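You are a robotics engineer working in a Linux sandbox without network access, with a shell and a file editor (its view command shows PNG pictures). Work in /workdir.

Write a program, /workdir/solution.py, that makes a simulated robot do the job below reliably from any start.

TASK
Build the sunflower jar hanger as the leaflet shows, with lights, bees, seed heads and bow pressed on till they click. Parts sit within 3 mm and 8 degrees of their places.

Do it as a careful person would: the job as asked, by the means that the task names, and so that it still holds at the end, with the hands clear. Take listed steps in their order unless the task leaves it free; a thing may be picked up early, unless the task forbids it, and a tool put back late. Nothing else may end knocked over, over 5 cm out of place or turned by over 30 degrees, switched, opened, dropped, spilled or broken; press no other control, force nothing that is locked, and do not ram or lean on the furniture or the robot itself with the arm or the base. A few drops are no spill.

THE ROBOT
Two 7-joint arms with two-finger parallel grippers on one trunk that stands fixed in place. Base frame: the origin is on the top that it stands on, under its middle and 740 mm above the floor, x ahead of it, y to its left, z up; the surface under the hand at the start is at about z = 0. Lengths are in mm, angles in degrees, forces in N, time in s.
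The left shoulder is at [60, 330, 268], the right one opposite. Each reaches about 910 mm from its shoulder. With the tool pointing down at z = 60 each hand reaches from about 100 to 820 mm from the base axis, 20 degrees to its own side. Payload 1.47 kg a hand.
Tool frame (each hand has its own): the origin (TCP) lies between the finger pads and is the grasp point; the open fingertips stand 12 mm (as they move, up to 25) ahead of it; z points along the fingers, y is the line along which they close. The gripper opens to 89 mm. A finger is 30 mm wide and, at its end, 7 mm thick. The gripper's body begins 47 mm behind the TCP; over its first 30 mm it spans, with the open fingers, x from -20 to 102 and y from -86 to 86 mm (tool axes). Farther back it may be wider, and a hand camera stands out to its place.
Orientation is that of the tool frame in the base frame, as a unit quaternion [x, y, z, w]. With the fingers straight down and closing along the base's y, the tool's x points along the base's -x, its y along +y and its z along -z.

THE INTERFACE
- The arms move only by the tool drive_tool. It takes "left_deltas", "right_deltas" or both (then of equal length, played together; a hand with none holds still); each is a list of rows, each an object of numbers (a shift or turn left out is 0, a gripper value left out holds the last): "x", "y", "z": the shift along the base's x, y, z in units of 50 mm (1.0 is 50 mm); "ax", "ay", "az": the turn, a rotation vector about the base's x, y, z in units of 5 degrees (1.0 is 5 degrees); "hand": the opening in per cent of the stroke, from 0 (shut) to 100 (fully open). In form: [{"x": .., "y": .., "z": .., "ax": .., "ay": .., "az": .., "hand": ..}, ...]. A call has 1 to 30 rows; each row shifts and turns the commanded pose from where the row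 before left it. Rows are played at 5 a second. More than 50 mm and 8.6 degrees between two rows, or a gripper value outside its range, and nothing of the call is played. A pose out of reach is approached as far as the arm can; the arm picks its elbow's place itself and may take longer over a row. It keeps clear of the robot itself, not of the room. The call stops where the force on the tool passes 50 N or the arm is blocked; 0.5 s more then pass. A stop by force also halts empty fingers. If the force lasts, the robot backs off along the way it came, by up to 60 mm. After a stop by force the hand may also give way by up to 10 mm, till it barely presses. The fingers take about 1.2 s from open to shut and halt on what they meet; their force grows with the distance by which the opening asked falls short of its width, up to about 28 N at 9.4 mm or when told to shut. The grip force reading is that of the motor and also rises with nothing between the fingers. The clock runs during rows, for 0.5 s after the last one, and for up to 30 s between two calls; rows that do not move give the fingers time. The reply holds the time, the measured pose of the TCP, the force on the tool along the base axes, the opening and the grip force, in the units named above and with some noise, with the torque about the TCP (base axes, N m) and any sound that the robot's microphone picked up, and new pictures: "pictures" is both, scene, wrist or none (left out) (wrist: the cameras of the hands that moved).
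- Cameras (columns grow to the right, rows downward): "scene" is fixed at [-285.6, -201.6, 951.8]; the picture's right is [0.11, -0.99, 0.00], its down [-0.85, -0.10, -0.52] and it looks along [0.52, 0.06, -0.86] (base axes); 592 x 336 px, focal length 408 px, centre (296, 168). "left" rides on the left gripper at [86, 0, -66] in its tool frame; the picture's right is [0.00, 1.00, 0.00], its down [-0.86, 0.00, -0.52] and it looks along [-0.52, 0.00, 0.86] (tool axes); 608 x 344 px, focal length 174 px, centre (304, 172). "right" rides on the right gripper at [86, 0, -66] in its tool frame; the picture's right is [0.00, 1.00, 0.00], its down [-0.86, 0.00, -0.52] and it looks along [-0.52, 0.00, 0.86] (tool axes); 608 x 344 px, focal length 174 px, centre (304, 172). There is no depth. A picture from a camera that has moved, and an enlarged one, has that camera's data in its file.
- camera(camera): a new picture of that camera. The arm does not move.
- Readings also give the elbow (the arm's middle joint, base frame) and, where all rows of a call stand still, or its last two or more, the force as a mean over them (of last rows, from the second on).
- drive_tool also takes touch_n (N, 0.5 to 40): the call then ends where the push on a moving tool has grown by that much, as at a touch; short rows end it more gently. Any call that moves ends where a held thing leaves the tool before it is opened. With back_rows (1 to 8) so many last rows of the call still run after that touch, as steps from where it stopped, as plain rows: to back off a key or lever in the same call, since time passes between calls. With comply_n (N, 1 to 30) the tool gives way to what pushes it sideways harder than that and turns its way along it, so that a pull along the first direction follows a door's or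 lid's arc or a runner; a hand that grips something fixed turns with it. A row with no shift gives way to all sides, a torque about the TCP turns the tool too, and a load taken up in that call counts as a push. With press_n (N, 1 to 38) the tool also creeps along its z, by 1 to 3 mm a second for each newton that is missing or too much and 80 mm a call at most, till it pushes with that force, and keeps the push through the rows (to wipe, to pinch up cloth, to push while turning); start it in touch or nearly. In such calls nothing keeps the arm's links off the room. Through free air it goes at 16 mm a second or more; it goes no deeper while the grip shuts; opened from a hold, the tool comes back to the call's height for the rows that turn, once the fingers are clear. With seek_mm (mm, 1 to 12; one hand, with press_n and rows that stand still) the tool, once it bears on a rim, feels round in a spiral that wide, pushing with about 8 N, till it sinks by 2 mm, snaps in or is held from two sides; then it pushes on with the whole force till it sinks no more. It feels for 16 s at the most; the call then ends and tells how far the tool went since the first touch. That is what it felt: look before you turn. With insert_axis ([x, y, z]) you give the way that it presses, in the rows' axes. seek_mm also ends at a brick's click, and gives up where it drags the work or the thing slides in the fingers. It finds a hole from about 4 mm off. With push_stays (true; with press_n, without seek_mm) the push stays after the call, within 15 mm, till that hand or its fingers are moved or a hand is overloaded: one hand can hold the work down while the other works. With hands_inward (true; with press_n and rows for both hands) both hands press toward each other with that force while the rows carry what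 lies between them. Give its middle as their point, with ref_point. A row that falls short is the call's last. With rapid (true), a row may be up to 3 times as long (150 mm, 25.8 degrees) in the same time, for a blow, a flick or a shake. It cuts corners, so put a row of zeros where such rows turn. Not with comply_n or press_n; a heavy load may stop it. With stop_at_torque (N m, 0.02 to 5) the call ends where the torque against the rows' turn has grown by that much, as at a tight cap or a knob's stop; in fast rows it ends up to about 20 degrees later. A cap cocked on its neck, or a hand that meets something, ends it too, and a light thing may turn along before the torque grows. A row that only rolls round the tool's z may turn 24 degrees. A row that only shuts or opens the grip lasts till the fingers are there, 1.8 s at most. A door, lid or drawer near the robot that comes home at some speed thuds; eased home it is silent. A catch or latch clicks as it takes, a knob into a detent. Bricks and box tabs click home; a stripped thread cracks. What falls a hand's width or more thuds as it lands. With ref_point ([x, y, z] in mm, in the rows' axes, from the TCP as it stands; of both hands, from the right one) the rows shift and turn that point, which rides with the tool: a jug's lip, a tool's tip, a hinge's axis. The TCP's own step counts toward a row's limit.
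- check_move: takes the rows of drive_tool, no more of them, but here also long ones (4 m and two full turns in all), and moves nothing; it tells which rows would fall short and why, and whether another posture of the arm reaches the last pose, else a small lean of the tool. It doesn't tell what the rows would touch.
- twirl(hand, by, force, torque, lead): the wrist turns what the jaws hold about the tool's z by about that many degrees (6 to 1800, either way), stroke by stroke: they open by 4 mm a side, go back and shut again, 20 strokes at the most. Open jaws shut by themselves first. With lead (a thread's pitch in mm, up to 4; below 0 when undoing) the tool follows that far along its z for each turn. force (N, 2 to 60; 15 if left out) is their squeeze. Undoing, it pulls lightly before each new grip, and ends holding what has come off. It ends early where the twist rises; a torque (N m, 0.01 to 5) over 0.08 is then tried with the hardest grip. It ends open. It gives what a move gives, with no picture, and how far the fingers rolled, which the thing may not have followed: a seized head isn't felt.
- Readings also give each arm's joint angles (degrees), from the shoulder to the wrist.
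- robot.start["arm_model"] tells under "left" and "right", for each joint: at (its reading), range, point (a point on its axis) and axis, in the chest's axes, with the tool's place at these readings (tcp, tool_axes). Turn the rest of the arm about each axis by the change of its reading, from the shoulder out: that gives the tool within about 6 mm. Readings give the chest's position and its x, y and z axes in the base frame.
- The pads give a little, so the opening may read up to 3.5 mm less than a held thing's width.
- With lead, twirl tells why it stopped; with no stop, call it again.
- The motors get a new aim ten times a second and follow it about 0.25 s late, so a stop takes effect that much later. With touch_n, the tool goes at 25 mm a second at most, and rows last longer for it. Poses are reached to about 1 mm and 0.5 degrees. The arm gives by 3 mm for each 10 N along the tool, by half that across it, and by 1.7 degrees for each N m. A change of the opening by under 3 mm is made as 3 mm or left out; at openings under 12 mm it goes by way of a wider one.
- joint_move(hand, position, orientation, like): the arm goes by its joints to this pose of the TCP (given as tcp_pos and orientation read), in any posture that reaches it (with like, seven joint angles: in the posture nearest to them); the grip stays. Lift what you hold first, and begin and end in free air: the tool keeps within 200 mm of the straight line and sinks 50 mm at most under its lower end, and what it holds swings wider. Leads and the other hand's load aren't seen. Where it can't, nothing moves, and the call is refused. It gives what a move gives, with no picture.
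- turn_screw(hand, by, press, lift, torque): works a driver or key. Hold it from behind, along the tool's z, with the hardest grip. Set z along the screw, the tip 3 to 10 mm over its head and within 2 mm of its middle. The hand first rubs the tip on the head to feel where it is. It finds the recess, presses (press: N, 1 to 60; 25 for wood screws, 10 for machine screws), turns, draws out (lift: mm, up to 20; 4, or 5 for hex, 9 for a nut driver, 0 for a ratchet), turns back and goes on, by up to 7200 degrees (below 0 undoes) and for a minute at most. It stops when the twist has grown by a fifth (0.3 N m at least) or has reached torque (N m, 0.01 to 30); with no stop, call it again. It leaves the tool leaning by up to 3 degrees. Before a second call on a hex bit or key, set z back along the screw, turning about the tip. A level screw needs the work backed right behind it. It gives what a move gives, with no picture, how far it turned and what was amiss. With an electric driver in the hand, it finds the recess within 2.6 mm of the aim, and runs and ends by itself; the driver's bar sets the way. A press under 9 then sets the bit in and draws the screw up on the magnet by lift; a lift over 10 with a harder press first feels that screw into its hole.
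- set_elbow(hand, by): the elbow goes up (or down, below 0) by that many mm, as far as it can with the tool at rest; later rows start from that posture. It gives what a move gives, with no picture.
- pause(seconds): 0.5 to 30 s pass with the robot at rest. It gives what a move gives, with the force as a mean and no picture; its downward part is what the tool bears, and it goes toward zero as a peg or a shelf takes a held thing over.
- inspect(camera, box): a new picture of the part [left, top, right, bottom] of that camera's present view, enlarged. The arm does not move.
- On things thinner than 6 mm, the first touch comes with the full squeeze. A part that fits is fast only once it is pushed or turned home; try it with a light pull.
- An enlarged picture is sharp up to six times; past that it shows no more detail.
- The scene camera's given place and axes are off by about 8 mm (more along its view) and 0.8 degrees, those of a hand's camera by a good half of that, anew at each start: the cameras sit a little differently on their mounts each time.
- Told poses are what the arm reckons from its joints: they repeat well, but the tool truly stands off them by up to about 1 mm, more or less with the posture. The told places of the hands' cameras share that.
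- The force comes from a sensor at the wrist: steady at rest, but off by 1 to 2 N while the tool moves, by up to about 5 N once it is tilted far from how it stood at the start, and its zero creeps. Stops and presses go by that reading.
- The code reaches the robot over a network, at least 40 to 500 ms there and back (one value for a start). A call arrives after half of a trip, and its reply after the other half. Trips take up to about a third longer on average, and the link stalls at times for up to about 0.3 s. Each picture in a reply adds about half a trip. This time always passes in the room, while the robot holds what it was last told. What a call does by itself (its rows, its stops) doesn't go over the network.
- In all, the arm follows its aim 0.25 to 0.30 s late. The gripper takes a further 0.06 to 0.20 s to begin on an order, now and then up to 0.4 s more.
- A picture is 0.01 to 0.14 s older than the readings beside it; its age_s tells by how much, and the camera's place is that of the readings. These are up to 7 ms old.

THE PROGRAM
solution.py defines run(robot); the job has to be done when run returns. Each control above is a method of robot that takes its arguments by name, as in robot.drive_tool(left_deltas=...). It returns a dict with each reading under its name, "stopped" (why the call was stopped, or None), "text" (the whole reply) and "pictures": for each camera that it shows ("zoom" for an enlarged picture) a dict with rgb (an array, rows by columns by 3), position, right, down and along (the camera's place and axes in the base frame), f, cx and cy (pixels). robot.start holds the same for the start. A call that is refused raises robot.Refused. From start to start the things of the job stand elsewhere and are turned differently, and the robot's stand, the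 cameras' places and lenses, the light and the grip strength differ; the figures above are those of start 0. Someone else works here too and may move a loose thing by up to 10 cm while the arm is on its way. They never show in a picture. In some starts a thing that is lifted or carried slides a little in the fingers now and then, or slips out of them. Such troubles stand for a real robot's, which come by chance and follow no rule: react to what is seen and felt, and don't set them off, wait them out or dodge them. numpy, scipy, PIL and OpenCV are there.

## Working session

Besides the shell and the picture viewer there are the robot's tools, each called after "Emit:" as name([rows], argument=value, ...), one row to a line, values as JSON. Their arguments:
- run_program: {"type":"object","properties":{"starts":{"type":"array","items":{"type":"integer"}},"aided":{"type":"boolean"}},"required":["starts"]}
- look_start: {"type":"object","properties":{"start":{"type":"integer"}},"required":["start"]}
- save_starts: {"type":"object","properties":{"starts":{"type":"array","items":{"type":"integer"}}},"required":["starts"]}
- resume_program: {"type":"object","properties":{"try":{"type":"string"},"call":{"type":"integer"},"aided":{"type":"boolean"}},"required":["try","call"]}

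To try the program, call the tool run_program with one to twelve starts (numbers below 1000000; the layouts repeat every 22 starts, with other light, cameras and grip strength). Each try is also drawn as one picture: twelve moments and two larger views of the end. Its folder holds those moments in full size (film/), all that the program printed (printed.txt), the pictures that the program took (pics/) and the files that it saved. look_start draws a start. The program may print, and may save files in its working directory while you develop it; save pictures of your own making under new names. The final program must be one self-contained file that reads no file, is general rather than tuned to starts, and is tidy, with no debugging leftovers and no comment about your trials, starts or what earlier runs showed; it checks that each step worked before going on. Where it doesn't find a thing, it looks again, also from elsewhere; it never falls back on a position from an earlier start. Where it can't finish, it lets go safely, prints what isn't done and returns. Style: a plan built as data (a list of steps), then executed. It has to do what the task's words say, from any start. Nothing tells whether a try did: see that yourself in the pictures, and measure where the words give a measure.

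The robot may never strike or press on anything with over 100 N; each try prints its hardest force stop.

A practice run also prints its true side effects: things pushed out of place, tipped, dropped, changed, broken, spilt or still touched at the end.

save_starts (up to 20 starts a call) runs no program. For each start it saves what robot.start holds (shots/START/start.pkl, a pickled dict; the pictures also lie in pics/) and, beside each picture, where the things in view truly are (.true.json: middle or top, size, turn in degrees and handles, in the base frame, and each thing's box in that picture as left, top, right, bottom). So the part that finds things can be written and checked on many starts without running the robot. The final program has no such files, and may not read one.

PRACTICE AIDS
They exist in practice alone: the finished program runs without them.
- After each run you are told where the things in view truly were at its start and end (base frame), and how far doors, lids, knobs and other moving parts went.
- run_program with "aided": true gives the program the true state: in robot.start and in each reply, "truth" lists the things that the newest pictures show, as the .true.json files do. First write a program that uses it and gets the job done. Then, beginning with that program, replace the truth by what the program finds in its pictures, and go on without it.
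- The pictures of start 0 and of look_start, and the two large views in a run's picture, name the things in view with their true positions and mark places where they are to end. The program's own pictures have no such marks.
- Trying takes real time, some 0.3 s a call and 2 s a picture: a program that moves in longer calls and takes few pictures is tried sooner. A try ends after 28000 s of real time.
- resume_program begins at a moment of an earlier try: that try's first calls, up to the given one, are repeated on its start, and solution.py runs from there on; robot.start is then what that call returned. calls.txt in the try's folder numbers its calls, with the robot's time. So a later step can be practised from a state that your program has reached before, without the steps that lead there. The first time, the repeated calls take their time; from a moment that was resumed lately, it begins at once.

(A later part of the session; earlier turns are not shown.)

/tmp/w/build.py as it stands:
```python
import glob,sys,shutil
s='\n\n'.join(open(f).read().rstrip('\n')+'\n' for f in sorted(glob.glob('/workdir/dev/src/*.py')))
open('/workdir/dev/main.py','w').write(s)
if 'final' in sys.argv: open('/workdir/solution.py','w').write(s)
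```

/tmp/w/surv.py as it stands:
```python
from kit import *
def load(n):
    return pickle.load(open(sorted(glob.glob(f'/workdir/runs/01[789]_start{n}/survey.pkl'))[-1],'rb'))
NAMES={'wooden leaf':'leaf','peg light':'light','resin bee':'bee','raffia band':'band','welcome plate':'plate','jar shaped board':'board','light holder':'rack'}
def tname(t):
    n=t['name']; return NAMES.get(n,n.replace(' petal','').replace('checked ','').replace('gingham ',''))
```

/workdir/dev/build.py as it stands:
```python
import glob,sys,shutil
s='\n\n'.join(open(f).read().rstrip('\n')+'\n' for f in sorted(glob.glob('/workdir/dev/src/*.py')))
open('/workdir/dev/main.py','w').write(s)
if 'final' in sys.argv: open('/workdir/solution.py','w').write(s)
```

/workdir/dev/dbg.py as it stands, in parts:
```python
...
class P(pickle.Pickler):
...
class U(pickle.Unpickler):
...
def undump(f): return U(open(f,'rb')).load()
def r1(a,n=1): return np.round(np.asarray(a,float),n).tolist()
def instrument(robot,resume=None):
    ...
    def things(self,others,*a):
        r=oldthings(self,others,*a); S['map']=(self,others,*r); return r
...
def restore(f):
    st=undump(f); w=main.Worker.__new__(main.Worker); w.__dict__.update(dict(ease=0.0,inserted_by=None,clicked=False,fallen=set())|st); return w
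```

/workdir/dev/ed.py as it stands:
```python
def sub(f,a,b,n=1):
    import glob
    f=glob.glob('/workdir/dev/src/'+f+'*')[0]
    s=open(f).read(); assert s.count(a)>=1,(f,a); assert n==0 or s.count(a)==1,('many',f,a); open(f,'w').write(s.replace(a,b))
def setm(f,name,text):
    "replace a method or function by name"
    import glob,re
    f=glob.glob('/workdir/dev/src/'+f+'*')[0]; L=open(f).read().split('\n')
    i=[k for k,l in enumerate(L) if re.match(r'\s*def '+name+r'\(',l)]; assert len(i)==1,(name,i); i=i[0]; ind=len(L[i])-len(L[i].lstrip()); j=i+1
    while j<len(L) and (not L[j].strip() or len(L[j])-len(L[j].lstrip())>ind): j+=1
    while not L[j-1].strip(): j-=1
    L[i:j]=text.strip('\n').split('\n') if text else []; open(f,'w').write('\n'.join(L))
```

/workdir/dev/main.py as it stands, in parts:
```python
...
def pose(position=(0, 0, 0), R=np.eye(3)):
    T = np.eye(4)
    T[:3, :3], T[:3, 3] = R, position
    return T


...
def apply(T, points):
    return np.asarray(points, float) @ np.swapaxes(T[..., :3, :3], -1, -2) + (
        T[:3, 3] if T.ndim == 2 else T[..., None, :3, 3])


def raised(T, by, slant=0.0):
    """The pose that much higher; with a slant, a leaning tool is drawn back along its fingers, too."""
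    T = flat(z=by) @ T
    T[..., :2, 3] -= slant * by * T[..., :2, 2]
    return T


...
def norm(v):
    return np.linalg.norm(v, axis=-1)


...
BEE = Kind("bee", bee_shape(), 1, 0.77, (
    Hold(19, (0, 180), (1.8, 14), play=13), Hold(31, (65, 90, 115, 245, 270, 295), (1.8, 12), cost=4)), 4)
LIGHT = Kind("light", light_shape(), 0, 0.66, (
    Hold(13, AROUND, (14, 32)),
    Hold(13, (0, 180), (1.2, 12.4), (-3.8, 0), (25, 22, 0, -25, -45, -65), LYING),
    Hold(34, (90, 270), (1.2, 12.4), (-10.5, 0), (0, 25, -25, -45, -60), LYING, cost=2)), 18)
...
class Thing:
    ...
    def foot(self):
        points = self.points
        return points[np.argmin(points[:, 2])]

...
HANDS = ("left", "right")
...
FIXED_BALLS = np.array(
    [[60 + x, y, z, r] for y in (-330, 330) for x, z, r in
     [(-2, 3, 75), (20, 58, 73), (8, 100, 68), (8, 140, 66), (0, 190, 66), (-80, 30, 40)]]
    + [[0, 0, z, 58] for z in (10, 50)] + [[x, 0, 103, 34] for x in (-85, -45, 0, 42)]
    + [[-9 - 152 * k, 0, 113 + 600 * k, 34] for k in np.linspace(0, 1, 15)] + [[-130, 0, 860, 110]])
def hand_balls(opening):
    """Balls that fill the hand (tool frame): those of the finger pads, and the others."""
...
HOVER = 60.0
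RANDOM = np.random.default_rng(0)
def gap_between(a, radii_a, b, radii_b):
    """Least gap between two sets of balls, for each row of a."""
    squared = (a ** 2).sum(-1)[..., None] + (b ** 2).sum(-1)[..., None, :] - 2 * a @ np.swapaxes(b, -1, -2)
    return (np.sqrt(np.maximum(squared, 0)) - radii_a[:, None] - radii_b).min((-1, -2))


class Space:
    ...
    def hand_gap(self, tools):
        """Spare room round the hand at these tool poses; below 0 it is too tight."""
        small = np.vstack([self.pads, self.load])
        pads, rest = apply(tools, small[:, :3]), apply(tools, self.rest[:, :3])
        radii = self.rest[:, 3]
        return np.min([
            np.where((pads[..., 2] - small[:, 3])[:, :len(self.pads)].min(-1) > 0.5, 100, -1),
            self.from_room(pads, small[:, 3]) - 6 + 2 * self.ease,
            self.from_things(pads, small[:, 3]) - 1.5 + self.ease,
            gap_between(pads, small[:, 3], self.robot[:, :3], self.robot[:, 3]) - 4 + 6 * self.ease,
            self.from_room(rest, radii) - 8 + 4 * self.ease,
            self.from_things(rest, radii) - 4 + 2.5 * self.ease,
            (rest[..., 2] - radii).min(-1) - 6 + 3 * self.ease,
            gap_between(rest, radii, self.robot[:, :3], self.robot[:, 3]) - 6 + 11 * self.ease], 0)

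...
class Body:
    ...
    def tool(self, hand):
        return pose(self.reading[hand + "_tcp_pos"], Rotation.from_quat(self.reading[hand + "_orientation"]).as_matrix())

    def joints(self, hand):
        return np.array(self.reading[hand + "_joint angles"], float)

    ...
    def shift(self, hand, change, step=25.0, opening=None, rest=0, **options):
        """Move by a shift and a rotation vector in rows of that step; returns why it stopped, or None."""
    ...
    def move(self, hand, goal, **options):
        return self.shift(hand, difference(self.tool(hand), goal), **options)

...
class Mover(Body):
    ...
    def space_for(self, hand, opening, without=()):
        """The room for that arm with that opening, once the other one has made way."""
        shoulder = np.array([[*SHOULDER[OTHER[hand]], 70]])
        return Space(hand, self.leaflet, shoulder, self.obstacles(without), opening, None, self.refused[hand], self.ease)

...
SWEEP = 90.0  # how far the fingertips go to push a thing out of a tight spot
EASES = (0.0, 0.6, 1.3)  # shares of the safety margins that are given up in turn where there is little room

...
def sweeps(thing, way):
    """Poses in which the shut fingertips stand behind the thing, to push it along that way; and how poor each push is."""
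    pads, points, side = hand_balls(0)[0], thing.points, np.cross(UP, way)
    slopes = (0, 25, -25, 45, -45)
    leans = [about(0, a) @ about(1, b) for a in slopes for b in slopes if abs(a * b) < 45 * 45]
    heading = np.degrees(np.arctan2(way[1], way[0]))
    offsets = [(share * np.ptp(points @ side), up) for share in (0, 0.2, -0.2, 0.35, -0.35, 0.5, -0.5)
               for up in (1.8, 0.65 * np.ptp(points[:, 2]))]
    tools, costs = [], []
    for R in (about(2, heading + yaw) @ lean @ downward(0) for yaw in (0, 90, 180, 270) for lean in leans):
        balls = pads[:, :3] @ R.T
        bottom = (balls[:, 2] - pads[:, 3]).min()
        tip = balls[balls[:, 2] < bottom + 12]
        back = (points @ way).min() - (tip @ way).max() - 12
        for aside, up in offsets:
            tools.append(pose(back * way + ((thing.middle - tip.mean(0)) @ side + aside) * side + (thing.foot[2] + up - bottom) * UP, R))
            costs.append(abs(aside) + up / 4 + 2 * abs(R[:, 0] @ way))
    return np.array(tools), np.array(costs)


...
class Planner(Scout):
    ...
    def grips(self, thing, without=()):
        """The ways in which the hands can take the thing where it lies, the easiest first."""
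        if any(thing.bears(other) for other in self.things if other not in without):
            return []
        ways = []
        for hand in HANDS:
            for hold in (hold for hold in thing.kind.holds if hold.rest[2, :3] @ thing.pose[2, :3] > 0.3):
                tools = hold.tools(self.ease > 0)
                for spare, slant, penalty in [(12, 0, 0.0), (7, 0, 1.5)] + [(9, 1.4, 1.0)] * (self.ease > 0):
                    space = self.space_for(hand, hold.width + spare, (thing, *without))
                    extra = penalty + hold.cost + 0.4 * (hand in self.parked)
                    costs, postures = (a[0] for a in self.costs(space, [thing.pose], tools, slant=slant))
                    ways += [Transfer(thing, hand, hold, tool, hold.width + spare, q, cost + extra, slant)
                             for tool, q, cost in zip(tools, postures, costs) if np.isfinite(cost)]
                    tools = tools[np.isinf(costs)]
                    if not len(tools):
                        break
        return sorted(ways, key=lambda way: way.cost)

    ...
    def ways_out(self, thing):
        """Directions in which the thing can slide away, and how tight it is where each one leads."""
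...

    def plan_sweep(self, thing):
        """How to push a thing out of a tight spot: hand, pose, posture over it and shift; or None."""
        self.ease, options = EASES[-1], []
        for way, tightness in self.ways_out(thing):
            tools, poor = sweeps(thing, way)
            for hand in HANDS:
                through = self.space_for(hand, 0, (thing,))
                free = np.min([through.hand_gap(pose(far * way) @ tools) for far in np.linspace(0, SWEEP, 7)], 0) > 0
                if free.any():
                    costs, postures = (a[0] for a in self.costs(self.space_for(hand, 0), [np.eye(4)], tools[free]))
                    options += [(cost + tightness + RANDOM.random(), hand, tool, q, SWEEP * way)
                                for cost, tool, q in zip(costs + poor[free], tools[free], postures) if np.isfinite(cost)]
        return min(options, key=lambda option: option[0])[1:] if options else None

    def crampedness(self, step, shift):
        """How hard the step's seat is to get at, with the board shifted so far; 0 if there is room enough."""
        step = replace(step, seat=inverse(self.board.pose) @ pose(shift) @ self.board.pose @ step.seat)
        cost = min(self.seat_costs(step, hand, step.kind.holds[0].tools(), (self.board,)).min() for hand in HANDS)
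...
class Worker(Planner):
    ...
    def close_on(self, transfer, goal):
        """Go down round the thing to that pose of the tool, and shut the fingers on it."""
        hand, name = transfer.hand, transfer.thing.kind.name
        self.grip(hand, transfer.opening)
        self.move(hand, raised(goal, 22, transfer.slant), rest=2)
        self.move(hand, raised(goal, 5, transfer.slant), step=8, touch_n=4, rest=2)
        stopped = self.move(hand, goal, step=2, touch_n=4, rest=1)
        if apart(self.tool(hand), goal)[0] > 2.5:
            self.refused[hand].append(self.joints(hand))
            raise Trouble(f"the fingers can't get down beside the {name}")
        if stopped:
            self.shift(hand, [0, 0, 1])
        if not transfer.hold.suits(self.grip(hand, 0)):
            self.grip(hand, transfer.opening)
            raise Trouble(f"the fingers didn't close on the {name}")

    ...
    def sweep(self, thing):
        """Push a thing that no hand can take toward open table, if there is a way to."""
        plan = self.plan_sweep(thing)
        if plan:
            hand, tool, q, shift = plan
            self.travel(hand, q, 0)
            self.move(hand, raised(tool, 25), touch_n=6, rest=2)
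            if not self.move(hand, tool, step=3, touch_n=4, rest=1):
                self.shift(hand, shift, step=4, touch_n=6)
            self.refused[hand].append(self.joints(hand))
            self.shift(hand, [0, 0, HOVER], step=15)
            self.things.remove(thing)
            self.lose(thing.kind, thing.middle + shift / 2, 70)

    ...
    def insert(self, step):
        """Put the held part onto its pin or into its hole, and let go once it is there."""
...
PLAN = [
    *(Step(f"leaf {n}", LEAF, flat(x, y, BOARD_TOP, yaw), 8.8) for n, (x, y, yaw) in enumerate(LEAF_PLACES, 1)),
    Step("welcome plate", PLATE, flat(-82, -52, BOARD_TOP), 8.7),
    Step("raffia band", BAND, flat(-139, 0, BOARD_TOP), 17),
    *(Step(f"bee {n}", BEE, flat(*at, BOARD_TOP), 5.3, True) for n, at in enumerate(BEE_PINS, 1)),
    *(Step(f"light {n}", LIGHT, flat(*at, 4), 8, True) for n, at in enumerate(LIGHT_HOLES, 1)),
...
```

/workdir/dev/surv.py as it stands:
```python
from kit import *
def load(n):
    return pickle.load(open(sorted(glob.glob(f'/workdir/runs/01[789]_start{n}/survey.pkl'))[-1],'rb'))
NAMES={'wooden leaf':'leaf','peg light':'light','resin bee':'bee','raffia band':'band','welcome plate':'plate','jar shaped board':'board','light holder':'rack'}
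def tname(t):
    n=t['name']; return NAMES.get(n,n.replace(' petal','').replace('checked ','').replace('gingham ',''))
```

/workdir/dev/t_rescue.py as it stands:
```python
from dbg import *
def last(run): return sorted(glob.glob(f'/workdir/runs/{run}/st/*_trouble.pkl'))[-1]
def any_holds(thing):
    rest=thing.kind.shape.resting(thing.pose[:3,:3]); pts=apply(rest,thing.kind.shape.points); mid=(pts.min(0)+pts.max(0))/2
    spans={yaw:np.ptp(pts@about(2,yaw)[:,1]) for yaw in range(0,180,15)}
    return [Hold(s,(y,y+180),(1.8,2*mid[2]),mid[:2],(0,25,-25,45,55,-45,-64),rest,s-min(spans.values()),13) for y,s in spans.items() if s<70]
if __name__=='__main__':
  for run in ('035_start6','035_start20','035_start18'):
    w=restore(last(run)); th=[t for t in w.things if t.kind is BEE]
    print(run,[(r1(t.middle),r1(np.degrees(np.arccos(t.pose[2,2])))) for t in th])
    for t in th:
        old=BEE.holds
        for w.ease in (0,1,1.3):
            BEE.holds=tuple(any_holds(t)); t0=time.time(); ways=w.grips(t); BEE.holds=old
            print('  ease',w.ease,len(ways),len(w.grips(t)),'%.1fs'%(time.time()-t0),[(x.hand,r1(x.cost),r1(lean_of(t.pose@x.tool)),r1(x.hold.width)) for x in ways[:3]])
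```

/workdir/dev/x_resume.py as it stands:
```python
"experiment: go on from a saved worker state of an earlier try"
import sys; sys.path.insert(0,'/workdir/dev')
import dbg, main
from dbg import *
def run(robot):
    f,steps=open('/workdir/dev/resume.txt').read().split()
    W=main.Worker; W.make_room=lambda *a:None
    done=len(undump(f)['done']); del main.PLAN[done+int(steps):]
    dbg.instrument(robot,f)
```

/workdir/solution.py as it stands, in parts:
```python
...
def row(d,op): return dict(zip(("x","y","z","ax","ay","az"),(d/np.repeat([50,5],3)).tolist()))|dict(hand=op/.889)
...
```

```bash
cd /workdir && cat dev/dbg.py; cat dev/x_base.py; cat dev/t_fall.py dev/t_stock.py
```

```text
"dev wrapper: trace.txt, ov/*.jpg overlays, pics pickles, worker states"
from kit import *
from surv import tname
import main, traceback, io
OBJ={}
for k in [BOARD,*LOOSE_KINDS]:
    OBJ['k'+k.name]=k
    for i,h in enumerate(k.holds): OBJ[f'h{i}{k.name}']=h
for s in PLAN: OBJ['s'+s.name]=s
IDS={id(v):k for k,v in OBJ.items()}
class P(pickle.Pickler):
    def persistent_id(s,o): return IDS.get(id(o))
class U(pickle.Unpickler):
    def persistent_load(s,k): return OBJ[k]
def dump(o,f): P(open(f,'wb')).dump(o)
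def undump(f): return U(open(f,'rb')).load()
def r1(a,n=1): return np.round(np.asarray(a,float),n).tolist()
def instrument(robot,resume=None):
    R=Logged(robot); out=open('trace.txt','w'); os.makedirs('ov',exist_ok=True); os.makedirs('st',exist_ok=True); S=dict(w=None,fits=[],t0=time.time())
    def tr(*a): print(f"[{R.n} {S['w'].reading.get('t',0):.0f}s]",*a,file=out,flush=True)
    def wrapm(cls,name,before=None,after=None):
        old=getattr(cls,name)
        def f(self,*a,**k):
            S['w']=self; c0=time.process_time(); ctx=before(self,*a,**k) if before else None
            try: r=old(self,*a,**k)
            except Trouble as e:
                if after and name in('sight_held','sight_board'): save(name+'_FAIL')
                raise
            if after: after(self,r,ctx,time.process_time()-c0,*a,**k)
            return r
        setattr(cls,name,f)
    oldref=main.refine
    def refine(pictures,thing,*a,**k):
        r=oldref(pictures,thing,*a,**k); S['fits'].append((pictures,thing,r)); return r
    main.refine=refine
    def save(name,best=None):
        if not S['fits']: return 0
        pics,guess,(th,q)=best or max(S['fits'],key=lambda f:f[2][1]); p=pics[-1]
        im=overlay(p,[th],1,14); 
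        if max(im.shape)<400: im=overlay(p,[th],400/max(im.shape),14)
        cv2.putText(im,'%d %s q%.2f'%(R.n,th.kind.name,q),(2,14),0,0.5,(0,0,255),1); cv2.imwrite(f'ov/{R.n:04d}_{name}.jpg',im)
        dump(dict(pics=[pack(p) for p in pics],guess=guess,thing=th,q=q,truth=list(R.truth.values()),board=S['w'].board.pose,held=S['w'].held),f'st/{R.n:04d}_{name}.pkl')
        return q
    def clear(s,*a,**k): S['fits']=[]; R.truth={}
    def truthof(th):
        c=[t for t in R.truth.values() if tname(t)==th.kind.name and 'centre' in t]
        if not c: return ''
        t=min(c,key=lambda t:norm(np.array(t['centre'])-th.middle)); return '' if norm(np.array(t['centre'])-th.middle)>40 else f"T{t['centre']} y{t['yaw']} tilt{t['tilt']} z{t['foot_top_z']}"
    def desc(th): return f'{th.kind.name}@{r1(th.middle)} y{yaw_of(th.pose):.1f} l{lean_of(th.pose):.1f}'
    W=main.Worker
    wrapm(W,'get_bearings',after=lambda s,r,c,dt:tr('bearings leaflet',r1(s.leaflet[:2,3]),r1(yaw_of(s.leaflet)),desc(s.board),truthof(s.board),'cpu%.0f'%dt))
    def b_held(s,whole): clear(s); return s.held.tool.copy()
    wrapm(W,'sight_held',b_held,lambda s,r,c,dt,whole:tr('  held q%.2f'%save('held'),'n',len(S['fits']),'moved',r1(difference(inverse(c),inverse(s.held.tool))),'w',s.opening(s.held.hand),desc(r),truthof(r)))
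    def b_board(s,*a,**k): clear(s); return s.board.pose.copy()
    wrapm(W,'sight_board',b_board,lambda s,r,c,dt,whole,near,*a:tr('  board q%.2f'%save('board'),'n',len(S['fits']),'moved',r1(apply(s.board.pose@inverse(c),near)-near),r1(difference(c,s.board.pose)[3:],2)))
    def b_stock(s,*a,**k): clear(s); S['map']=None; return list(s.things)
    oldthings=main.Map.things
    def things(self,others,*a):
        r=oldthings(self,others,*a); S['map']=(self,others,*r); return r
    main.Map.things=things
    def a_stock(s,r,old,dt,whole,middle,radius,*a,**k):
        if not S['map']: return tr('  stock nothing')
        m,others,th,unk=S['map']
        tr('  stock',r1(middle[:2],0),radius,'cpu%.0f'%dt,'found',[f'{t.kind.name}{r1(t.middle[:2],0)}'+('' if t.lies_level else 'ASLANT') for t in th] if len(th)>2 else [desc(t)+' '+truthof(t) for t in th],'unk',len(unk),'known',len(s.things))
        im=np.clip(m.colours[...,::-1]*150,0,255).astype(np.uint8); im[m.seen==0]//=3; k=2 if radius<200 else 1; im=cv2.resize(im,None,fx=k,fy=k)
        for t in th:
            for a in edges(m.top,t.kind.shape,t.pose,2.5)[1]: cv2.circle(im,tuple(np.int32(((a+.5)*k-.5)*16)),8,(255,0,255),-1,cv2.LINE_AA,4)
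            cv2.putText(im,t.kind.name,tuple(np.int32(m.top.project(t.middle)*k+[10,-20])),0,0.4,(255,0,0),1)
        for a in m.top.project(unk): cv2.circle(im,tuple(np.int32(a*k)),1,(0,0,255),-1)
        cv2.putText(im,'%d'%R.n,(2,14),0,0.5,(0,0,255),1); cv2.imwrite(f'ov/{R.n:04d}_stock.jpg',im)
        dump(dict(pics=[pack(m.picture)],middle=middle,radius=radius,others=others,found=th,truth=list(R.truth.values())),f'st/{R.n:04d}_stock.pkl')
    wrapm(W,'take_stock',b_stock,a_stock)
    def a_plan(s,t,c,dt,step): tr(' plan',step.name,'cpu%.0f'%dt,*([desc(t.thing),t.hand,'c%.1f'%t.cost,'tilt%.0f'%lean_of(t.thing.pose@t.tool),'open',t.opening,'ease',s.ease,'slant'*(t.slant>0),'' if t.spot is None else f'-> {r1(t.spot[:2,3],0)}'] if t else ['None']))
    wrapm(W,'plan',after=a_plan)
    wrapm(W,'plan_sweep',after=lambda s,p,c,dt,t:tr('  SWEEP',desc(t),p and (p[0],r1(p[1][:3,3]),'z',r1(p[1][:3,2],2),r1(p[3])),'ease',s.ease,'cpu%.0f'%dt))
    wrapm(W,'plan_press',after=lambda s,r,c,dt,*a:tr('  pressplan',r[0],'tilt%.0f'%lean_of(r[1]),'ease',s.ease))
    wrapm(W,'pick',after=lambda s,r,c,dt,t:tr('  picked w',s.opening(t.hand)))
    wrapm(W,'lower',after=lambda s,r,c,dt,hand,goal,force,*a:tr('  lower F',force,'left %.1f'%r,'off',r1(s.tool(hand)[:2,3]-goal[:2,3]),'F',r1(s.force(hand))))
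    wrapm(W,'feel_in',after=lambda s,r,c,dt,step,hand,goal,w:tr('  in',r,'at',r1(s.tool(hand)[:3,3]-goal[:3,3])))
    wrapm(W,'slide_board',after=lambda s,r,c,dt,t,sh:tr('  SLID',r1(sh),desc(s.board),truthof(s.board)))
    wrapm(W,'press',after=lambda s,r,c,dt,*a:tr('  PRESS',a[0].name,r,'clicks',int(s.clicked),'maxF %.0f'%R.maxf),before=lambda s,*a:setattr(R,'maxf',0))
    def a_sits(s,ok,c,dt,step,guess,whole,within):
        q=save('sits' if s.held else 'check',S['fits'][-1]); seat=s.board.pose@step.seat; th=S['fits'][-1][2][0]
        rel=min((difference(np.eye(4),inverse(T)@th.pose) for T in step.kind.alike(seat)),key=lambda d:norm(d[3:]))
        tr('  sits' if s.held else '  CHECK',step.name,ok,'q%.2f'%q,'rel',r1(rel),desc(th),truthof(th))
    wrapm(W,'sits',clear,a_sits)
    def b_step(s,step):
        if step in s.done: return
        tr('STEP',step.name,'real %.0f'%(time.time()-S['t0'])); dump({k:v for k,v in s.__dict__.items() if k!='robot' and k!='reading'}|dict(reading={k:v for k,v in s.reading.items() if k not in('pictures','truth')}),f'st/{R.n:04d}_state.pkl')
    wrapm(W,'carry_out',b_step)
    def b_rec(s,t):
        tr('TROUBLE',type(t).__name__,t,*([] if isinstance(t,Trouble) else traceback.format_exception(t))); dump({k:v for k,v in s.__dict__.items() if k!='robot' and k!='reading'}|dict(reading={k:v for k,v in s.reading.items() if k not in('pictures','truth')}),f'st/{R.n:04d}_trouble.pkl')
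    wrapm(W,'recover',b_rec)
    if resume:
        def gb(self): S['w']=self; st=undump(resume); st.pop('reading'); self.__dict__.update(st); self.fallen=self.fallen if isinstance(self.fallen,dict) else {k:self.board.middle for k in self.fallen}
        W.get_bearings=gb
    main.print=lambda *a:(tr('PRINT',*a),'Not done' in a[0] and print(a[0][:60]))
    try: main.run(R)
    except Exception: traceback.print_exc(file=sys.stdout); traceback.print_exc(file=out)
    if S['w']: tr('END real %.0f'%(time.time()-S['t0']))
def restore(f):
    st=undump(f); w=main.Worker.__new__(main.Worker); w.__dict__.update(dict(ease=0.0,inserted_by=None,clicked=False,fallen=set())|st); return w
"experiment: how near the fingertips may come to an arm's base"
import sys; sys.path.insert(0,'/workdir/dev')
from dbg import *
import re
def tool_at(c,az,r,tilt,roll,op,z=2):
    out=about(2,az)[:,0]; R=about(2,az)@about(1,tilt)@downward(roll)
    if R[:,2]@out>1e-6: R=about(2,az)@about(1,-tilt)@downward(roll)
    p=hand_balls(op)[0]; b=p[:,:3]@R.T; low=(b[:,2]-p[:,3]).min(); tip=b[:,2]<low+14
    inner=(b[tip]@out-p[tip,3]).min()
    return pose(c+out*(r-inner)+(z-low)*UP,R)
def row(d,op): return dict(zip(("x","y","z","ax","ay","az"),(d/np.repeat([50,5],3)).tolist()))|dict(hand=op/.889)
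def run(robot):
    w=Worker(robot); w.get_bearings(); w.things=[]; c=np.array([60,-330.,0]); res=[]
    for hand in HANDS:
        for az in (0,40,80):
            for roll in (180,90,270,0):
                T=tool_at(c,az,170,25,roll,0,90); cost,q=w.space_for(hand,46).reach([T],w.joints(hand),rise=0)
                if np.isinf(cost[0]): continue
                try: w.travel(hand,q[0],0)
                except Trouble as e: continue
                line=[]
                for op in (0,46):
                    for tilt in (0,25,45,55):
                        G=tool_at(c,az,140,tilt,roll,op); d=np.r_[-3*about(2,az)[:,0],0,0,0]
                        r=robot.check_move(**{hand+'_deltas':[row(difference(w.tool(hand),G),op)]+[row(d,op)]*29})
                        m=re.search(r'\(row (\d+): ([^;]*);',r['text']); k=int(m[1]) if m else 31
                        F=pose((k-2)*d[:3])@G; pads,rest=hand_balls(op); g=[gap_between(apply(F,b[:,:3]),b[:,3],FIXED_BALLS[:,:3],FIXED_BALLS[:,3]) for b in (pads,rest)]
                        line.append(f"{op}/{tilt}:{140-3*(k-2)}({g[0]:.0f},{g[1]:.0f}){'' if m and 'body' in m[2] else '*'}"); res.append(dict(hand=hand,az=az,roll=roll,op=op,tilt=tilt,k=k,G=G,d=d,q=w.joints(hand),text=r['text']))
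                print(hand,az,roll,*line,file=open('probe.txt','a'))
    pickle.dump(res,open('probe.pkl','wb'))
from t_stock import *
import raw
def redo(f,names):
    d,top=remap(f); top.fallen=[k for k in LOOSE_KINDS if any(n in k.name for n in names)]; t0=time.time()
    found,unk=top.things(d['others']); return d,top,[t for t in found if t.kind in top.fallen],time.time()-t0
def show(top,ths,f,c=None,r=50):
    c=ths[0].middle if ths else c; r=max(ths[0].kind.shape.radius*1.4,25) if ths else r
    q=top.picture.crop(box((c[0]-r,c[1]-r,c[2]-10),(c[0]+r,c[1]+r,c[2]+10)),0,1e9); size=260; out=np.zeros((size,size,3),np.uint8)
    if q is None: return out
    k=size/max(q.rgb.shape[:2]); im=cv2.resize(q.rgb[...,::-1],None,fx=k,fy=k,interpolation=cv2.INTER_CUBIC)[:size,:size].copy()
    for t in ths:
        for a in edges(q,t.kind.shape,t.pose,2.5)[1]: cv2.circle(im,tuple(np.int32(((a+.5)*k-.5)*16)),8,(255,0,255),-1,cv2.LINE_AA,4)
    out[:im.shape[0],:im.shape[1]]=im; cv2.putText(out,f.split('start')[1].replace('/st/',' ')[:-10]+(' %.0f'%np.degrees(np.arccos(ths[0].pose[2,2])) if ths else ''),(2,14),0,0.5,(0,0,255),1); return out
def cases(L):
    ims=[]
    for run,n,k,name,c in L:
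        for f in raw.after(run,n,k):
            d,top,th,dt=redo(f,[name]); th=[t for t in th if c is None or norm(t.middle[:2]-c)<60]
            tr=[(t['centre'],t['tilt']) for t in d['truth'] if name in tname(t) and 'centre' in t and (c is None or norm(np.array(t['centre'][:2])-c)<60)]
            print(f[14:-10],'%.0fs'%dt,[(r1(t.middle,0),round(np.degrees(np.arccos(np.clip(t.pose[2,2],-1,1))))) for t in th],'T',tr[:1],flush=True)
            if th or c is not None: ims.append(show(top,th,f,None if c is None else (*c,25)))
    raw.sheet(ims,7)
if __name__=='__main__':
    cases([('033_start17',3629,2,'small yellow',(336,-344)),('033_start12',1025,2,'small yellow',None),('033_start17',1030,5,'large orange',(360,-215)),('033_start19',1421,5,'small orange',(278,-321)),
    ('033_start18',1093,3,'red',(275,260)),('033_start18',1210,4,'brown',(289,280)),('033_start7',1117,4,'large orange',(374,-228)),('033_start12',1192,3,'red',None)])
from dbg import *
def remap(f):
    d=undump(f); p=unpack(d['pics'][0]); m,r=d['middle'],d['radius']
    w=restore(sorted(glob.glob(os.path.dirname(f)+'/*_state.pkl'))[0]); slant=1.25 if r>200 else 2
    def oi(points):
        rays=points-p.camera[:3,3]; return w.on_table(points)&(norm(rays[...,:2])<-slant*rays[...,2])&(norm(points[...,:2]-m[:2])<r)
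    area=level(np.mgrid[-r:r:25j,-r:r:25j].reshape(2,-1).T+m[:2],6); area=area[oi(area)&p.shows(p.project(area))]
    return d,Map(p,area[:,:2].min(0)-r/12,area[:,:2].max(0)+r/12,1.0,oi)
def ds(t): return f'{t.kind.name}{r1(t.middle,0)}'+('' if t.lies_level else ' ASLANT %.0f'%np.degrees(np.arccos(t.rest[2,:3]@t.pose[2,:3])))
if __name__=='__main__':
  ims=[]; T=0;N=0
  for f in sorted(sum((glob.glob(f'/workdir/runs/{a}/st/*_stock.pkl') for a in sys.argv[2:]),[])):
    d,top=remap(f); t0=time.time(); found,unk=top.things(d['others']); T+=time.time()-t0; N+=1
    new=[t for t in found if not any(o.kind.name==t.kind.name and norm(o.middle-t.middle)<4 for o in d['found'])]; gone=[t for t in d['found'] if not any(o.kind.name==t.kind.name and norm(o.middle-t.middle)<4 for o in found)]
    if new or gone:
        print(f[14:-10],int(d['radius']),'new',[ds(t) for t in new],'gone',[ds(t) for t in gone],flush=True)
        for t in new:
            im=overlay(top.picture,[t],2,14); im=cv2.resize(im,None,fx=230/max(im.shape),fy=230/max(im.shape)); cv2.putText(im,f[23:-10].replace('/st','')+t.kind.name[:10],(2,12),0,0.45,(0,0,255),1); ims.append(im)
  print(N,'%.0fs'%T)
  if ims: cv2.imwrite(f'/workdir/v/{sys.argv[1]}.png',mont(ims[:48],8))
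```

```bash
cd /workdir/dev && cat > /tmp/e1.py <<'E'
from ed import *
sub('30','self.robot[:, 3]) - 4 + 6 * self.ease,','self.robot[:, 3]) - 4 + 8.5 * self.ease,')
sub('80','slopes = (0, 25, -25, 45, -45)','slopes = (0, 25, -25, 45, -45, 55, -55)')
sub('80','EASES = (0.0, 0.6, 1.3)','SLANT = 1.4  # how far a leaning hand is drawn back as it rises, where the room over a thing is taken\nEASES = (0.0, 0.6, 1.3)')
sub('80','[(9, 1.4, 1.0)]','[(9, SLANT, 1.0)]')
setm('80','plan_sweep','''
    def plan_sweep(self, thing):
        """How to push a thing out of a tight spot: hand, pose, posture over it and shift; or None."""
        self.ease, options = EASES[-1], []
        for way, tightness in self.ways_out(thing):
            tools, poor = sweeps(thing, way)
            for hand in HANDS:
                through = self.space_for(hand, 0, (thing,))
                room = np.min([through.hand_gap(pose(far * way) @ tools) for far in np.linspace(0, SWEEP, 7)], 0)
                free = np.flatnonzero(room > 0)
                if len(free):
                    costs, postures = (a[0] for a in self.costs(self.space_for(hand, 0), [np.eye(4)], tools[free], slant=SLANT))
                    costs += poor[free] + 0.8 * np.maximum(6 - room[free], 0) + tightness + RANDOM.random(len(free))
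                    options.append((costs.min(), hand, tools[free[np.argmin(costs)]], postures[np.argmin(costs)], SWEEP * way))
        best = min(options, key=lambda option: option[0], default=[np.inf])
        return best[1:] if np.isfinite(best[0]) else None
''')
sub('90','''            self.move(hand, raised(tool, 25), touch_n=6, rest=2)''','''            self.move(hand, raised(tool, 25, SLANT), touch_n=6, rest=2)''')
sub('90','''            self.refused[hand].append(self.joints(hand))
            self.shift(hand, [0, 0, HOVER], step=15)
            self.things.remove(thing)''','''            self.refused[hand].append(self.joints(hand))
            self.move(hand, raised(self.tool(hand), HOVER, SLANT), step=15, touch_n=8)
            self.things.remove(thing)''')
E
PYTHONPATH=. python3 /tmp/e1.py && python3 build.py && cat > t_sweep.py <<'E'
from dbg import *
from t_rescue import last
for run,kind in (('035_start6',BEE),('035_start20',BEE),('035_start18',BEE),('040_start11',LIGHT),('040_start13',LIGHT)):
    w=restore(last(run)); th=[t for t in w.things if t.kind is kind]
    for t in th:
        t.pose=raised(t.pose,-t.foot[2]); t0=time.time(); print(run,r1(t.middle),'axis',r1(t.pose[:3,2],2),'grips',[len(w.grips(t)) for w.ease in (0,1)]); p=w.plan_sweep(t)
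        print('   ',p and (p[0],r1(p[1][:3,3]),'z',r1(p[1][:3,2],2),'x',r1(p[1][:3,0],2),r1(p[3])),'ease',w.ease,'%.1fs'%(time.time()-t0))
        if p:
            pads,rest=hand_balls(0)
            print('    gaps',[[round(float(gap_between(apply(pose(k*p[3])@p[1],b[:,:3]),b[:,3],FIXED_BALLS[:,:3],FIXED_BALLS[:,3]))) for b in (pads,rest)] for k in (0,.15,.3,.5,1)])
E
python3 t_sweep.py
```

```text
035_start6 [622.4, 34.9, 7.4] axis [0.0, -0.0, 1.0] grips [0, 0]
    ('left', [653.1, 51.6, 24.8], 'z', [0.42, -0.64, -0.64], 'x', [-0.91, -0.3, -0.3], [-90.0, 0.0, 0.0]) ease 1.3 19.5s
    gaps [[546, 422], [534, 409], [522, 397], [506, 380], [466, 339]]
035_start20 [58.9, -20.9, 13.5] axis [-0.32, 0.68, -0.66] grips [0, 0]
    ('right', [80.8, 13.9, 22.7], 'z', [-0.68, 0.18, -0.71], 'x', [0.26, 0.97, -0.0], [-23.3, -86.9, 0.0]) ease 1.3 24.2s
    gaps [[0, 2], [-4, -2], [-4, -3], [-5, 1], [11, 25]]
035_start18 [147.5, 363.0, 9.5] axis [-0.84, 0.55, -0.02] grips [0, 0]
    ('left', [167.2, 336.4, 35.4], 'z', [-0.51, -0.57, -0.64], 'x', [-0.52, 0.8, -0.3], [-23.3, 86.9, 0.0]) ease 1.3 15.4s
    gaps [[1, 3], [-1, 3], [0, 5], [3, 11], [19, 35]]
040_start11 [140.5, -345.9, 6.5] axis [-0.79, 0.62, 0.02] grips [0, 0]
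    ('right', [145.3, -391.2, 24.8], 'z', [-0.24, 0.73, -0.64], 'x', [0.95, 0.05, -0.3], [23.3, 86.9, 0.0]) ease 1.3 21.3s
    gaps [[1, 13], [-3, 7], [-5, 3], [-4, 1], [8, 0]]
040_start13 [122.6, -299.1, 6.5] axis [0.56, -0.83, 0.02] grips [0, 0]
    None ease 1.3 21.8s
```

```bash
cd /workdir/dev && cat > /tmp/t.py <<'E'
from dbg import *
from t_rescue import last
w=restore(last('040_start13')); t=[t for t in w.things if t.kind is LIGHT][0]; t.pose=raised(t.pose,-t.foot[2])
print([(o.kind.name,r1(o.middle,0)) for o in w.things if norm(o.middle-t.middle)<220], len(w.clutter), r1(w.clutter[norm(w.clutter-t.middle)<150][:5]), r1(w.board.middle))
w.ease=1.3
for way,tight in w.ways_out(t):
    tools,poor=sweeps(t,way); out=[]
    for hand in HANDS:
        through=w.space_for(hand,0,(t,)); room=np.min([through.hand_gap(pose(far*way)@tools) for far in np.linspace(0,SWEEP,7)],0)
        free=room>0; c=w.costs(w.space_for(hand,0),[np.eye(4)],tools[free],slant=SLANT)[0] if free.any() else np.array([np.inf])
        out.append((hand,r1(room.max()),int(free.sum()),r1(c.min())))
    print(r1(way,2),r1(tight),out)
E
PYTHONPATH=. python3 /tmp/t.py
```

```text
Traceback (most recent call last):
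  File "/tmp/t.py", line 1, in <module>
    from dbg import *
  File "/workdir/dev/dbg.py", line 2, in <module>
    from kit import *
  File "/workdir/dev/kit.py", line 2, in <module>
    from main import *
  File "/workdir/dev/main.py", line 10, in <module>
    import cv2
ModuleNotFoundError: No module named 'cv2'
```

```bash
cd /workdir/dev && cp /tmp/t.py t_tmp.py && python3 t_tmp.py
```

```text
[('light', [123.0, -299.0, 7.0])] 1233 [] [333.6, -207.4, 26.3]
[1.0, 0.0, 0.0] 2.1 [('left', -16.6, 0, inf), ('right', -16.6, 0, inf)]
[0.97, 0.26, 0.0] 1.5 [('left', -22.8, 0, inf), ('right', -22.8, 0, inf)]
[0.87, 0.5, 0.0] 0.5 [('left', -25.9, 0, inf), ('right', -25.9, 0, inf)]
[0.71, 0.71, 0.0] -0.9 [('left', -22.8, 0, inf), ('right', -22.8, 0, inf)]
[0.5, 0.87, 0.0] -1.9 [('left', -14.9, 0, inf), ('right', -14.9, 0, inf)]
[0.26, 0.97, 0.0] -0.9 [('left', -8.3, 0, inf), ('right', -8.3, 0, inf)]
[0.0, 1.0, 0.0] 0.7 [('left', -3.5, 0, inf), ('right', -3.5, 0, inf)]
[-0.26, 0.97, 0.0] 2.8 [('left', -0.1, 0, inf), ('right', -0.1, 0, inf)]
[-0.5, 0.87, 0.0] 5.1 [('left', -0.1, 0, inf), ('right', -0.1, 0, inf)]
[0.5, -0.87, 0.0] 3.9 [('left', -0.5, 0, inf), ('right', -0.5, 0, inf)]
[0.71, -0.71, 0.0] 2.1 [('left', -0.0, 0, inf), ('right', -0.0, 0, inf)]
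[0.87, -0.5, 0.0] 1.7 [('left', -4.3, 0, inf), ('right', -4.3, 0, inf)]
[0.97, -0.26, 0.0] 2.6 [('left', -11.2, 0, inf), ('right', -11.2, 0, inf)]
```

```bash
cd /workdir/dev && cat > t_tmp.py <<'E'
from dbg import *
from t_rescue import last
w=restore(last('040_start13')); t=[t for t in w.things if t.kind is LIGHT][0]; t.pose=raised(t.pose,-t.foot[2])
w.ease=1.3; pads,rest=hand_balls(0)
for way,tight in list(w.ways_out(t))[6:11]:
    tools,poor=sweeps(t,way)
    through=w.space_for('right',0,(t,)); P=np.array([pose(far*way)@tools for far in np.linspace(0,SWEEP,7)]); room=np.min([through.hand_gap(p) for p in P],0)
    print(r1(way,2))
    for k in np.argsort(-room)[:4]:
        g=[r1(gap_between(apply(P[:,k],b[:,:3]),b[:,3],FIXED_BALLS[:,:3],FIXED_BALLS[:,3]).min()) for b in (pads,rest)]
        low=r1((apply(tools[k],rest[:,:3])[:,2]-rest[:,3]).min())
        print('  ',r1(room[k]),r1(tools[k][:3,3]),'z',r1(tools[k][:3,2],2),'x',r1(tools[k][:3,0],2),g,'low',low,'poor',r1(poor[k]))
E
python3 t_tmp.py
```

```text
[0.0, 1.0, 0.0]
   -3.5 [148.3, -346.4, 22.0] z [-0.74, 0.42, -0.52] x [0.35, 0.91, 0.24] [-10.6, -9.1] low 1.1 poor 15.4
   -3.5 [148.3, -346.4, 22.0] z [-0.74, 0.42, -0.52] x [-0.35, -0.91, -0.24] [-10.6, -9.1] low 1.1 poor 15.4
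   -3.9 [147.3, -338.8, 20.4] z [-0.82, 0.0, -0.57] x [0.0, 1.0, -0.0] [-9.6, -8.2] low 2.0 poor 15.6
   -3.9 [147.3, -338.8, 20.4] z [-0.82, 0.0, -0.57] x [-0.0, -1.0, -0.0] [-9.6, -8.2] low 2.0 poor 15.6
[-0.26, 0.97, 0.0]
   -0.1 [155.0, -332.9, 22.7] z [-0.68, -0.18, -0.71] x [0.26, -0.97, -0.0] [-6.2, -8.4] low 14.4 poor 12.8
   -0.1 [155.0, -332.9, 22.7] z [-0.68, -0.18, -0.71] x [-0.26, 0.97, -0.0] [-6.2, -8.4] low 14.4 poor 12.8
   -0.4 [154.5, -333.1, 20.4] z [-0.79, -0.21, -0.57] x [-0.26, 0.97, -0.0] [-6.8, -4.4] low 2.0 poor 12.8
   -0.4 [154.5, -333.1, 20.4] z [-0.79, -0.21, -0.57] x [0.26, -0.97, -0.0] [-6.8, -4.4] low 2.0 poor 12.8
[-0.5, 0.87, 0.0]
   -0.1 [159.7, -325.8, 20.4] z [-0.71, -0.41, -0.57] x [-0.5, 0.87, -0.0] [-7.2, -4.5] low 2.0 poor 9.6
   -0.1 [159.7, -325.8, 20.4] z [-0.71, -0.41, -0.57] x [0.5, -0.87, -0.0] [-7.2, -4.5] low 2.0 poor 9.6
   -0.3 [160.2, -325.5, 22.7] z [-0.61, -0.35, -0.71] x [-0.5, 0.87, -0.0] [-6.3, -8.6] low 14.4 poor 9.6
   -0.3 [160.2, -325.5, 22.7] z [-0.61, -0.35, -0.71] x [0.5, -0.87, -0.0] [-6.3, -8.6] low 14.4 poor 9.6
[0.5, -0.87, 0.0]
   -0.5 [119.4, -255.0, 22.7] z [-0.61, -0.35, -0.71] x [-0.5, 0.87, -0.0] [-6.3, -8.8] low 14.4 poor 9.6
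   -0.5 [119.4, -255.0, 22.7] z [-0.61, -0.35, -0.71] x [0.5, -0.87, -0.0] [-6.3, -8.8] low 14.4 poor 9.6
   -0.6 [119.0, -255.3, 20.4] z [-0.71, -0.41, -0.57] x [0.5, -0.87, -0.0] [-7.2, -4.8] low 2.0 poor 9.6
   -0.6 [119.0, -255.3, 20.4] z [-0.71, -0.41, -0.57] x [-0.5, 0.87, -0.0] [-7.2, -4.8] low 2.0 poor 9.6
[0.71, -0.71, 0.0]
   -0.0 [109.0, -256.0, 22.7] z [-0.5, -0.5, -0.71] x [-0.71, 0.71, -0.0] [-7.1, -7.6] low 14.4 poor 11.2
   -0.0 [109.0, -256.0, 22.7] z [-0.5, -0.5, -0.71] x [0.71, -0.71, -0.0] [-7.1, -7.6] low 14.4 poor 11.2
   -1.0 [109.0, -256.0, 29.5] z [-0.5, -0.5, -0.71] x [0.71, -0.71, -0.0] [-8.0, -8.3] low 21.1 poor 12.9
   -1.0 [109.0, -256.0, 29.5] z [-0.5, -0.5, -0.71] x [-0.71, 0.71, -0.0] [-8.0, -8.3] low 21.1 poor 12.9
```

```bash
cd /workdir/dev && sed -i 's/45, -45, 55, -55)/45, -45, 52, -52)/' src/80_planner.py && python3 build.py && python3 t_sweep.py | tail -6; cd ..; ls runs/040_start13/st | grep -E "state|trouble" | tail -12 | tr '\n' ' '; ls runs/040_start11/st | grep -E "state|trouble" | tail -12 | tr '\n' ' '; cp dev/x_resume.py solution.py; echo "/workdir/runs/040_start13/st/1220_state.pkl 1" > dev/resume.txt; grep -n -E "INJECT|TROUBLE|STEP" runs/040_start13/trace.txt | tail -8;  grep -n -E "INJECT|TROUBLE|STEP" runs/040_start11/trace.txt | tail -8
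```

```text
040_start11 [140.5, -345.9, 6.5] axis [-0.79, 0.62, 0.02] grips [0, 0]
    ('right', [144.3, -392.6, 22.9], 'z', [-0.22, 0.8, -0.56], 'x', [0.96, 0.09, -0.26], [23.3, 86.9, 0.0]) ease 1.3 20.4s
    gaps [[1, 14], [-3, 8], [-5, 4], [-4, 1], [8, 0]]
040_start13 [122.6, -299.1, 6.5] axis [0.56, -0.83, 0.02] grips [0, 0]
    ('right', [119.0, -255.3, 21.1], 'z', [-0.68, -0.39, -0.62], 'x', [0.5, -0.87, -0.0], [45.0, -77.9, 0.0]) ease 1.3 21.8s
    gaps [[-3, 6], [-6, 0], [-7, -4], [-7, -6], [1, 5]]
0606_trouble.pkl 0613_trouble.pkl 0812_state.pkl 0876_state.pkl 0937_state.pkl 0972_trouble.pkl 1057_state.pkl 1118_trouble.pkl 1220_state.pkl 1432_trouble.pkl 1644_trouble.pkl 1857_trouble.pkl 0829_state.pkl 0891_trouble.pkl 0989_state.pkl 1062_trouble.pkl 1202_trouble.pkl 1258_trouble.pkl 1523_trouble.pkl 1526_trouble.pkl 1790_trouble.pkl 1812_trouble.pkl 1864_trouble.pkl 1996_trouble.pkl 239:[972 1238s] TROUBLE Dropped injected
259:[1057 1348s] STEP light 4 real 1599
273:[1118 1437s] PRINT INJECT: light seat tilt 0 at [269.0, -182.0, 98.0]
275:[1118 1437s] TROUBLE Dropped injected
301:[1220 1568s] STEP light 5 real 1821
350:[1432 2053s] TROUBLE Missing no light can be found that a hand can take
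399:[1644 2506s] TROUBLE Missing no light can be found that a hand can take
448:[1857 2918s] TROUBLE Missing no light can be found that a hand can take
294:[1202 1680s] TROUBLE Trouble the right arm was stopped on its way: it fell short
310:[1258 1785s] TROUBLE Trouble the right arm was stopped on its way: it fell short
357:[1523 2227s] TROUBLE Missing no light can be found that a hand can take
360:[1526 2246s] TROUBLE Trouble the right arm was stopped on its way: it fell short
409:[1790 2705s] TROUBLE Missing no light can be found that a hand can take
414:[1812 2745s] TROUBLE Trouble the right arm was stopped on its way: it fell short
426:[1864 2836s] TROUBLE Trouble the right arm was stopped on its way: it fell short
452:[1996 3078s] TROUBLE Trouble the right arm was stopped on its way: it fell short
```

```bash
cd /workdir && cat > dev/x_resume.py <<'E'
"experiment: go on from a saved worker state of an earlier try"
import sys; sys.path.insert(0,'/workdir/dev')
import dbg, main
from dbg import *
def run(robot):
    rows=[l.split() for l in open('/workdir/dev/resume.txt') if l.strip()]
    def off(row):
        r=undump(row[0])['reading']; return sum(norm(np.array(r[k])-robot.start[k]) for k in ('left_tcp_pos','right_tcp_pos'))
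    f,steps=min(rows,key=off); print('from',f[14:],r1(off([f])))
    W=main.Worker; W.make_room=lambda *a:None
    done=len(undump(f)['done']); del main.PLAN[done+int(steps):]
    dbg.instrument(robot,f)
E
cp dev/x_resume.py solution.py
cat > dev/resume.txt <<'E'
/workdir/runs/040_start13/st/1220_state.pkl 1
/workdir/runs/040_start11/st/1062_trouble.pkl 1
/workdir/runs/040_start3/st/1044_state.pkl 1
/workdir/runs/040_start5/st/1144_state.pkl 1
/workdir/runs/040_start9/st/1022_state.pkl 1
E
grep -n -E "INJECT|TROUBLE|STEP|SWEEP" runs/040_start11/trace.txt | sed -n '/989/,$p' | head -8 | cut -c1-200; for s in 3 5 9; do grep -E "INJECT|TROUBLE|STEP" runs/040_start$s/trace.txt | tail -7 | cut -c1-100; echo; done
```

```text
251:[989 1342s] STEP light 5 real 1496
265:[1062 1462s] PRINT INJECT: light seat tilt 0 at [210.0, -296.0, 96.0]
267:[1062 1462s] TROUBLE Dropped injected
276:[1112 1511s]   SWEEP light@[137.5, -352.4, 6.5] y139.1 l89.0 ('right', [146.9, -399.4, 24.8], 'z', [-0.24, 0.73, -0.64], [23.3, 86.9, 0.0]) ease 1.3 cpu12
285:[1165 1596s]   SWEEP light@[136.0, -347.3, 6.5] y142.6 l89.0 None ease 1.3 cpu12
289:[1182 1626s]   SWEEP light@[136.0, -347.3, 6.5] y142.6 l89.0 None ease 1.3 cpu11
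292:[1197 1653s]   SWEEP light@[136.0, -347.3, 6.5] y142.6 l89.0 None ease 1.3 cpu12
294:[1202 1680s] TROUBLE Trouble the right arm was stopped on its way: it fell short
[987 1389s] PRINT INJECT: light seat tilt 0 at [271.0, -215.0, 94.0]
[987 1389s] TROUBLE Dropped injected
[1044 1457s] STEP light 5 real 1856
[1178 1624s] TROUBLE Trouble the left arm was stopped on its way: it fell short
[1401 1832s] TROUBLE Missing no light can be found that a hand can take
[1633 2067s] TROUBLE Missing no light can be found that a hand can take
[1871 2306s] TROUBLE Missing no light can be found that a hand can take

[1585 2394s] TROUBLE Trouble the light isn't where it was
[1608 2427s] TROUBLE Trouble the light isn't where it was
[1628 2456s] TROUBLE Trouble the light isn't where it was
[1654 2498s] TROUBLE Trouble the light isn't where it was
[1731 2624s] TROUBLE Trouble the light isn't where it was
[1755 2662s] TROUBLE Trouble the light isn't where it was
[2090 3370s] TROUBLE Missing no light can be found that a hand can take

[1922 2220s] TROUBLE Trouble the light isn't where it was
[1933 2236s] TROUBLE Trouble the light isn't where it was
[2031 2331s] TROUBLE Trouble the light isn't where it was
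[2130 2432s] TROUBLE Trouble the light isn't where it was
[2206 2516s] TROUBLE Trouble the light isn't where it was
[2275 2592s] TROUBLE Trouble the light isn't where it was
[2487 2803s] TROUBLE Missing no light can be found that a hand can take
```

Emit:
resume_program(try="040_start13", call=1220, aided=true)

```text
start 13: the program ran to its end; ended at 1802 s after 166 calls; force stops 0; side effects: none; picture: runs/042_start13/film.png
truly, at the start (base frame, mm): jar shaped board middle [343.0, -191.0, 27.0], turned -90.0 degrees; wooden leaf middle [142.0, -260.0, 5.0], turned 113.0 degrees; wooden leaf middle [272.0, -426.0, 5.0], turned -173.0 degrees; wooden leaf middle [437.0, -417.0, 5.0], turned 67.0 degrees; large orange petal ring middle [138.0, -534.0, 6.0], turned -134.0 degrees; large yellow petal ring middle [270.0, -603.0, 6.0], turned -103.0 degrees; small orange petal ring middle [598.0, -495.0, 6.0], turned -16.0 degrees; small yellow petal ring middle [394.0, -508.0, 6.0], turned -96.0 degrees; raffia band middle [306.0, 28.0, 6.0], turned -95.0 degrees; welcome plate middle [449.0, 321.0, 5.0], turned 49.0 degrees; peg light middle [423.0, 17.0, 6.0], turned 173.0 degrees; peg light middle [490.0, -48.0, 6.0], turned -91.0 degrees; peg light middle [550.0, 187.0, 6.0], turned 97.0 degrees; peg light middle [618.0, 86.0, 6.0], turned 34.0 degrees; peg light middle [203.0, -56.0, 6.0], turned -127.0 degrees; resin bee middle [316.0, 322.0, 7.0], turned -52.0 degrees
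truly, at the end (base frame, mm): jar shaped board middle [332.0, -202.0, 27.0], turned -91.0 degrees; wooden leaf middle [273.0, -245.0, 17.0], turned 105.0 degrees; wooden leaf middle [351.0, -336.0, 17.0], turned 151.0 degrees; wooden leaf middle [394.0, -281.0, 17.0], turned 109.0 degrees; large orange petal ring middle [138.0, -534.0, 6.0], turned -134.0 degrees; large yellow petal ring middle [270.0, -603.0, 6.0], turned -103.0 degrees; small orange petal ring middle [598.0, -495.0, 6.0], turned -16.0 degrees; small yellow petal ring middle [394.0, -508.0, 6.0], turned -96.0 degrees; raffia band middle [333.0, -73.0, 18.0], turned -91.0 degrees; welcome plate middle [280.0, -129.0, 17.0], turned -1.0 degrees; peg light middle [422.0, -249.0, 21.0], turned 163.0 degrees; peg light middle [242.0, -282.0, 21.0], turned 100.0 degrees; peg light middle [416.0, -157.0, 21.0], turned -107.0 degrees; peg light middle [246.0, -186.0, 21.0], turned -164.0 degrees; peg light middle [413.0, -350.0, 22.0], turned 29.0 degrees; resin bee middle [292.0, -189.0, 20.0], turned 89.0 degrees
from 040_start13/st/1220_state.pkl 1.7
```

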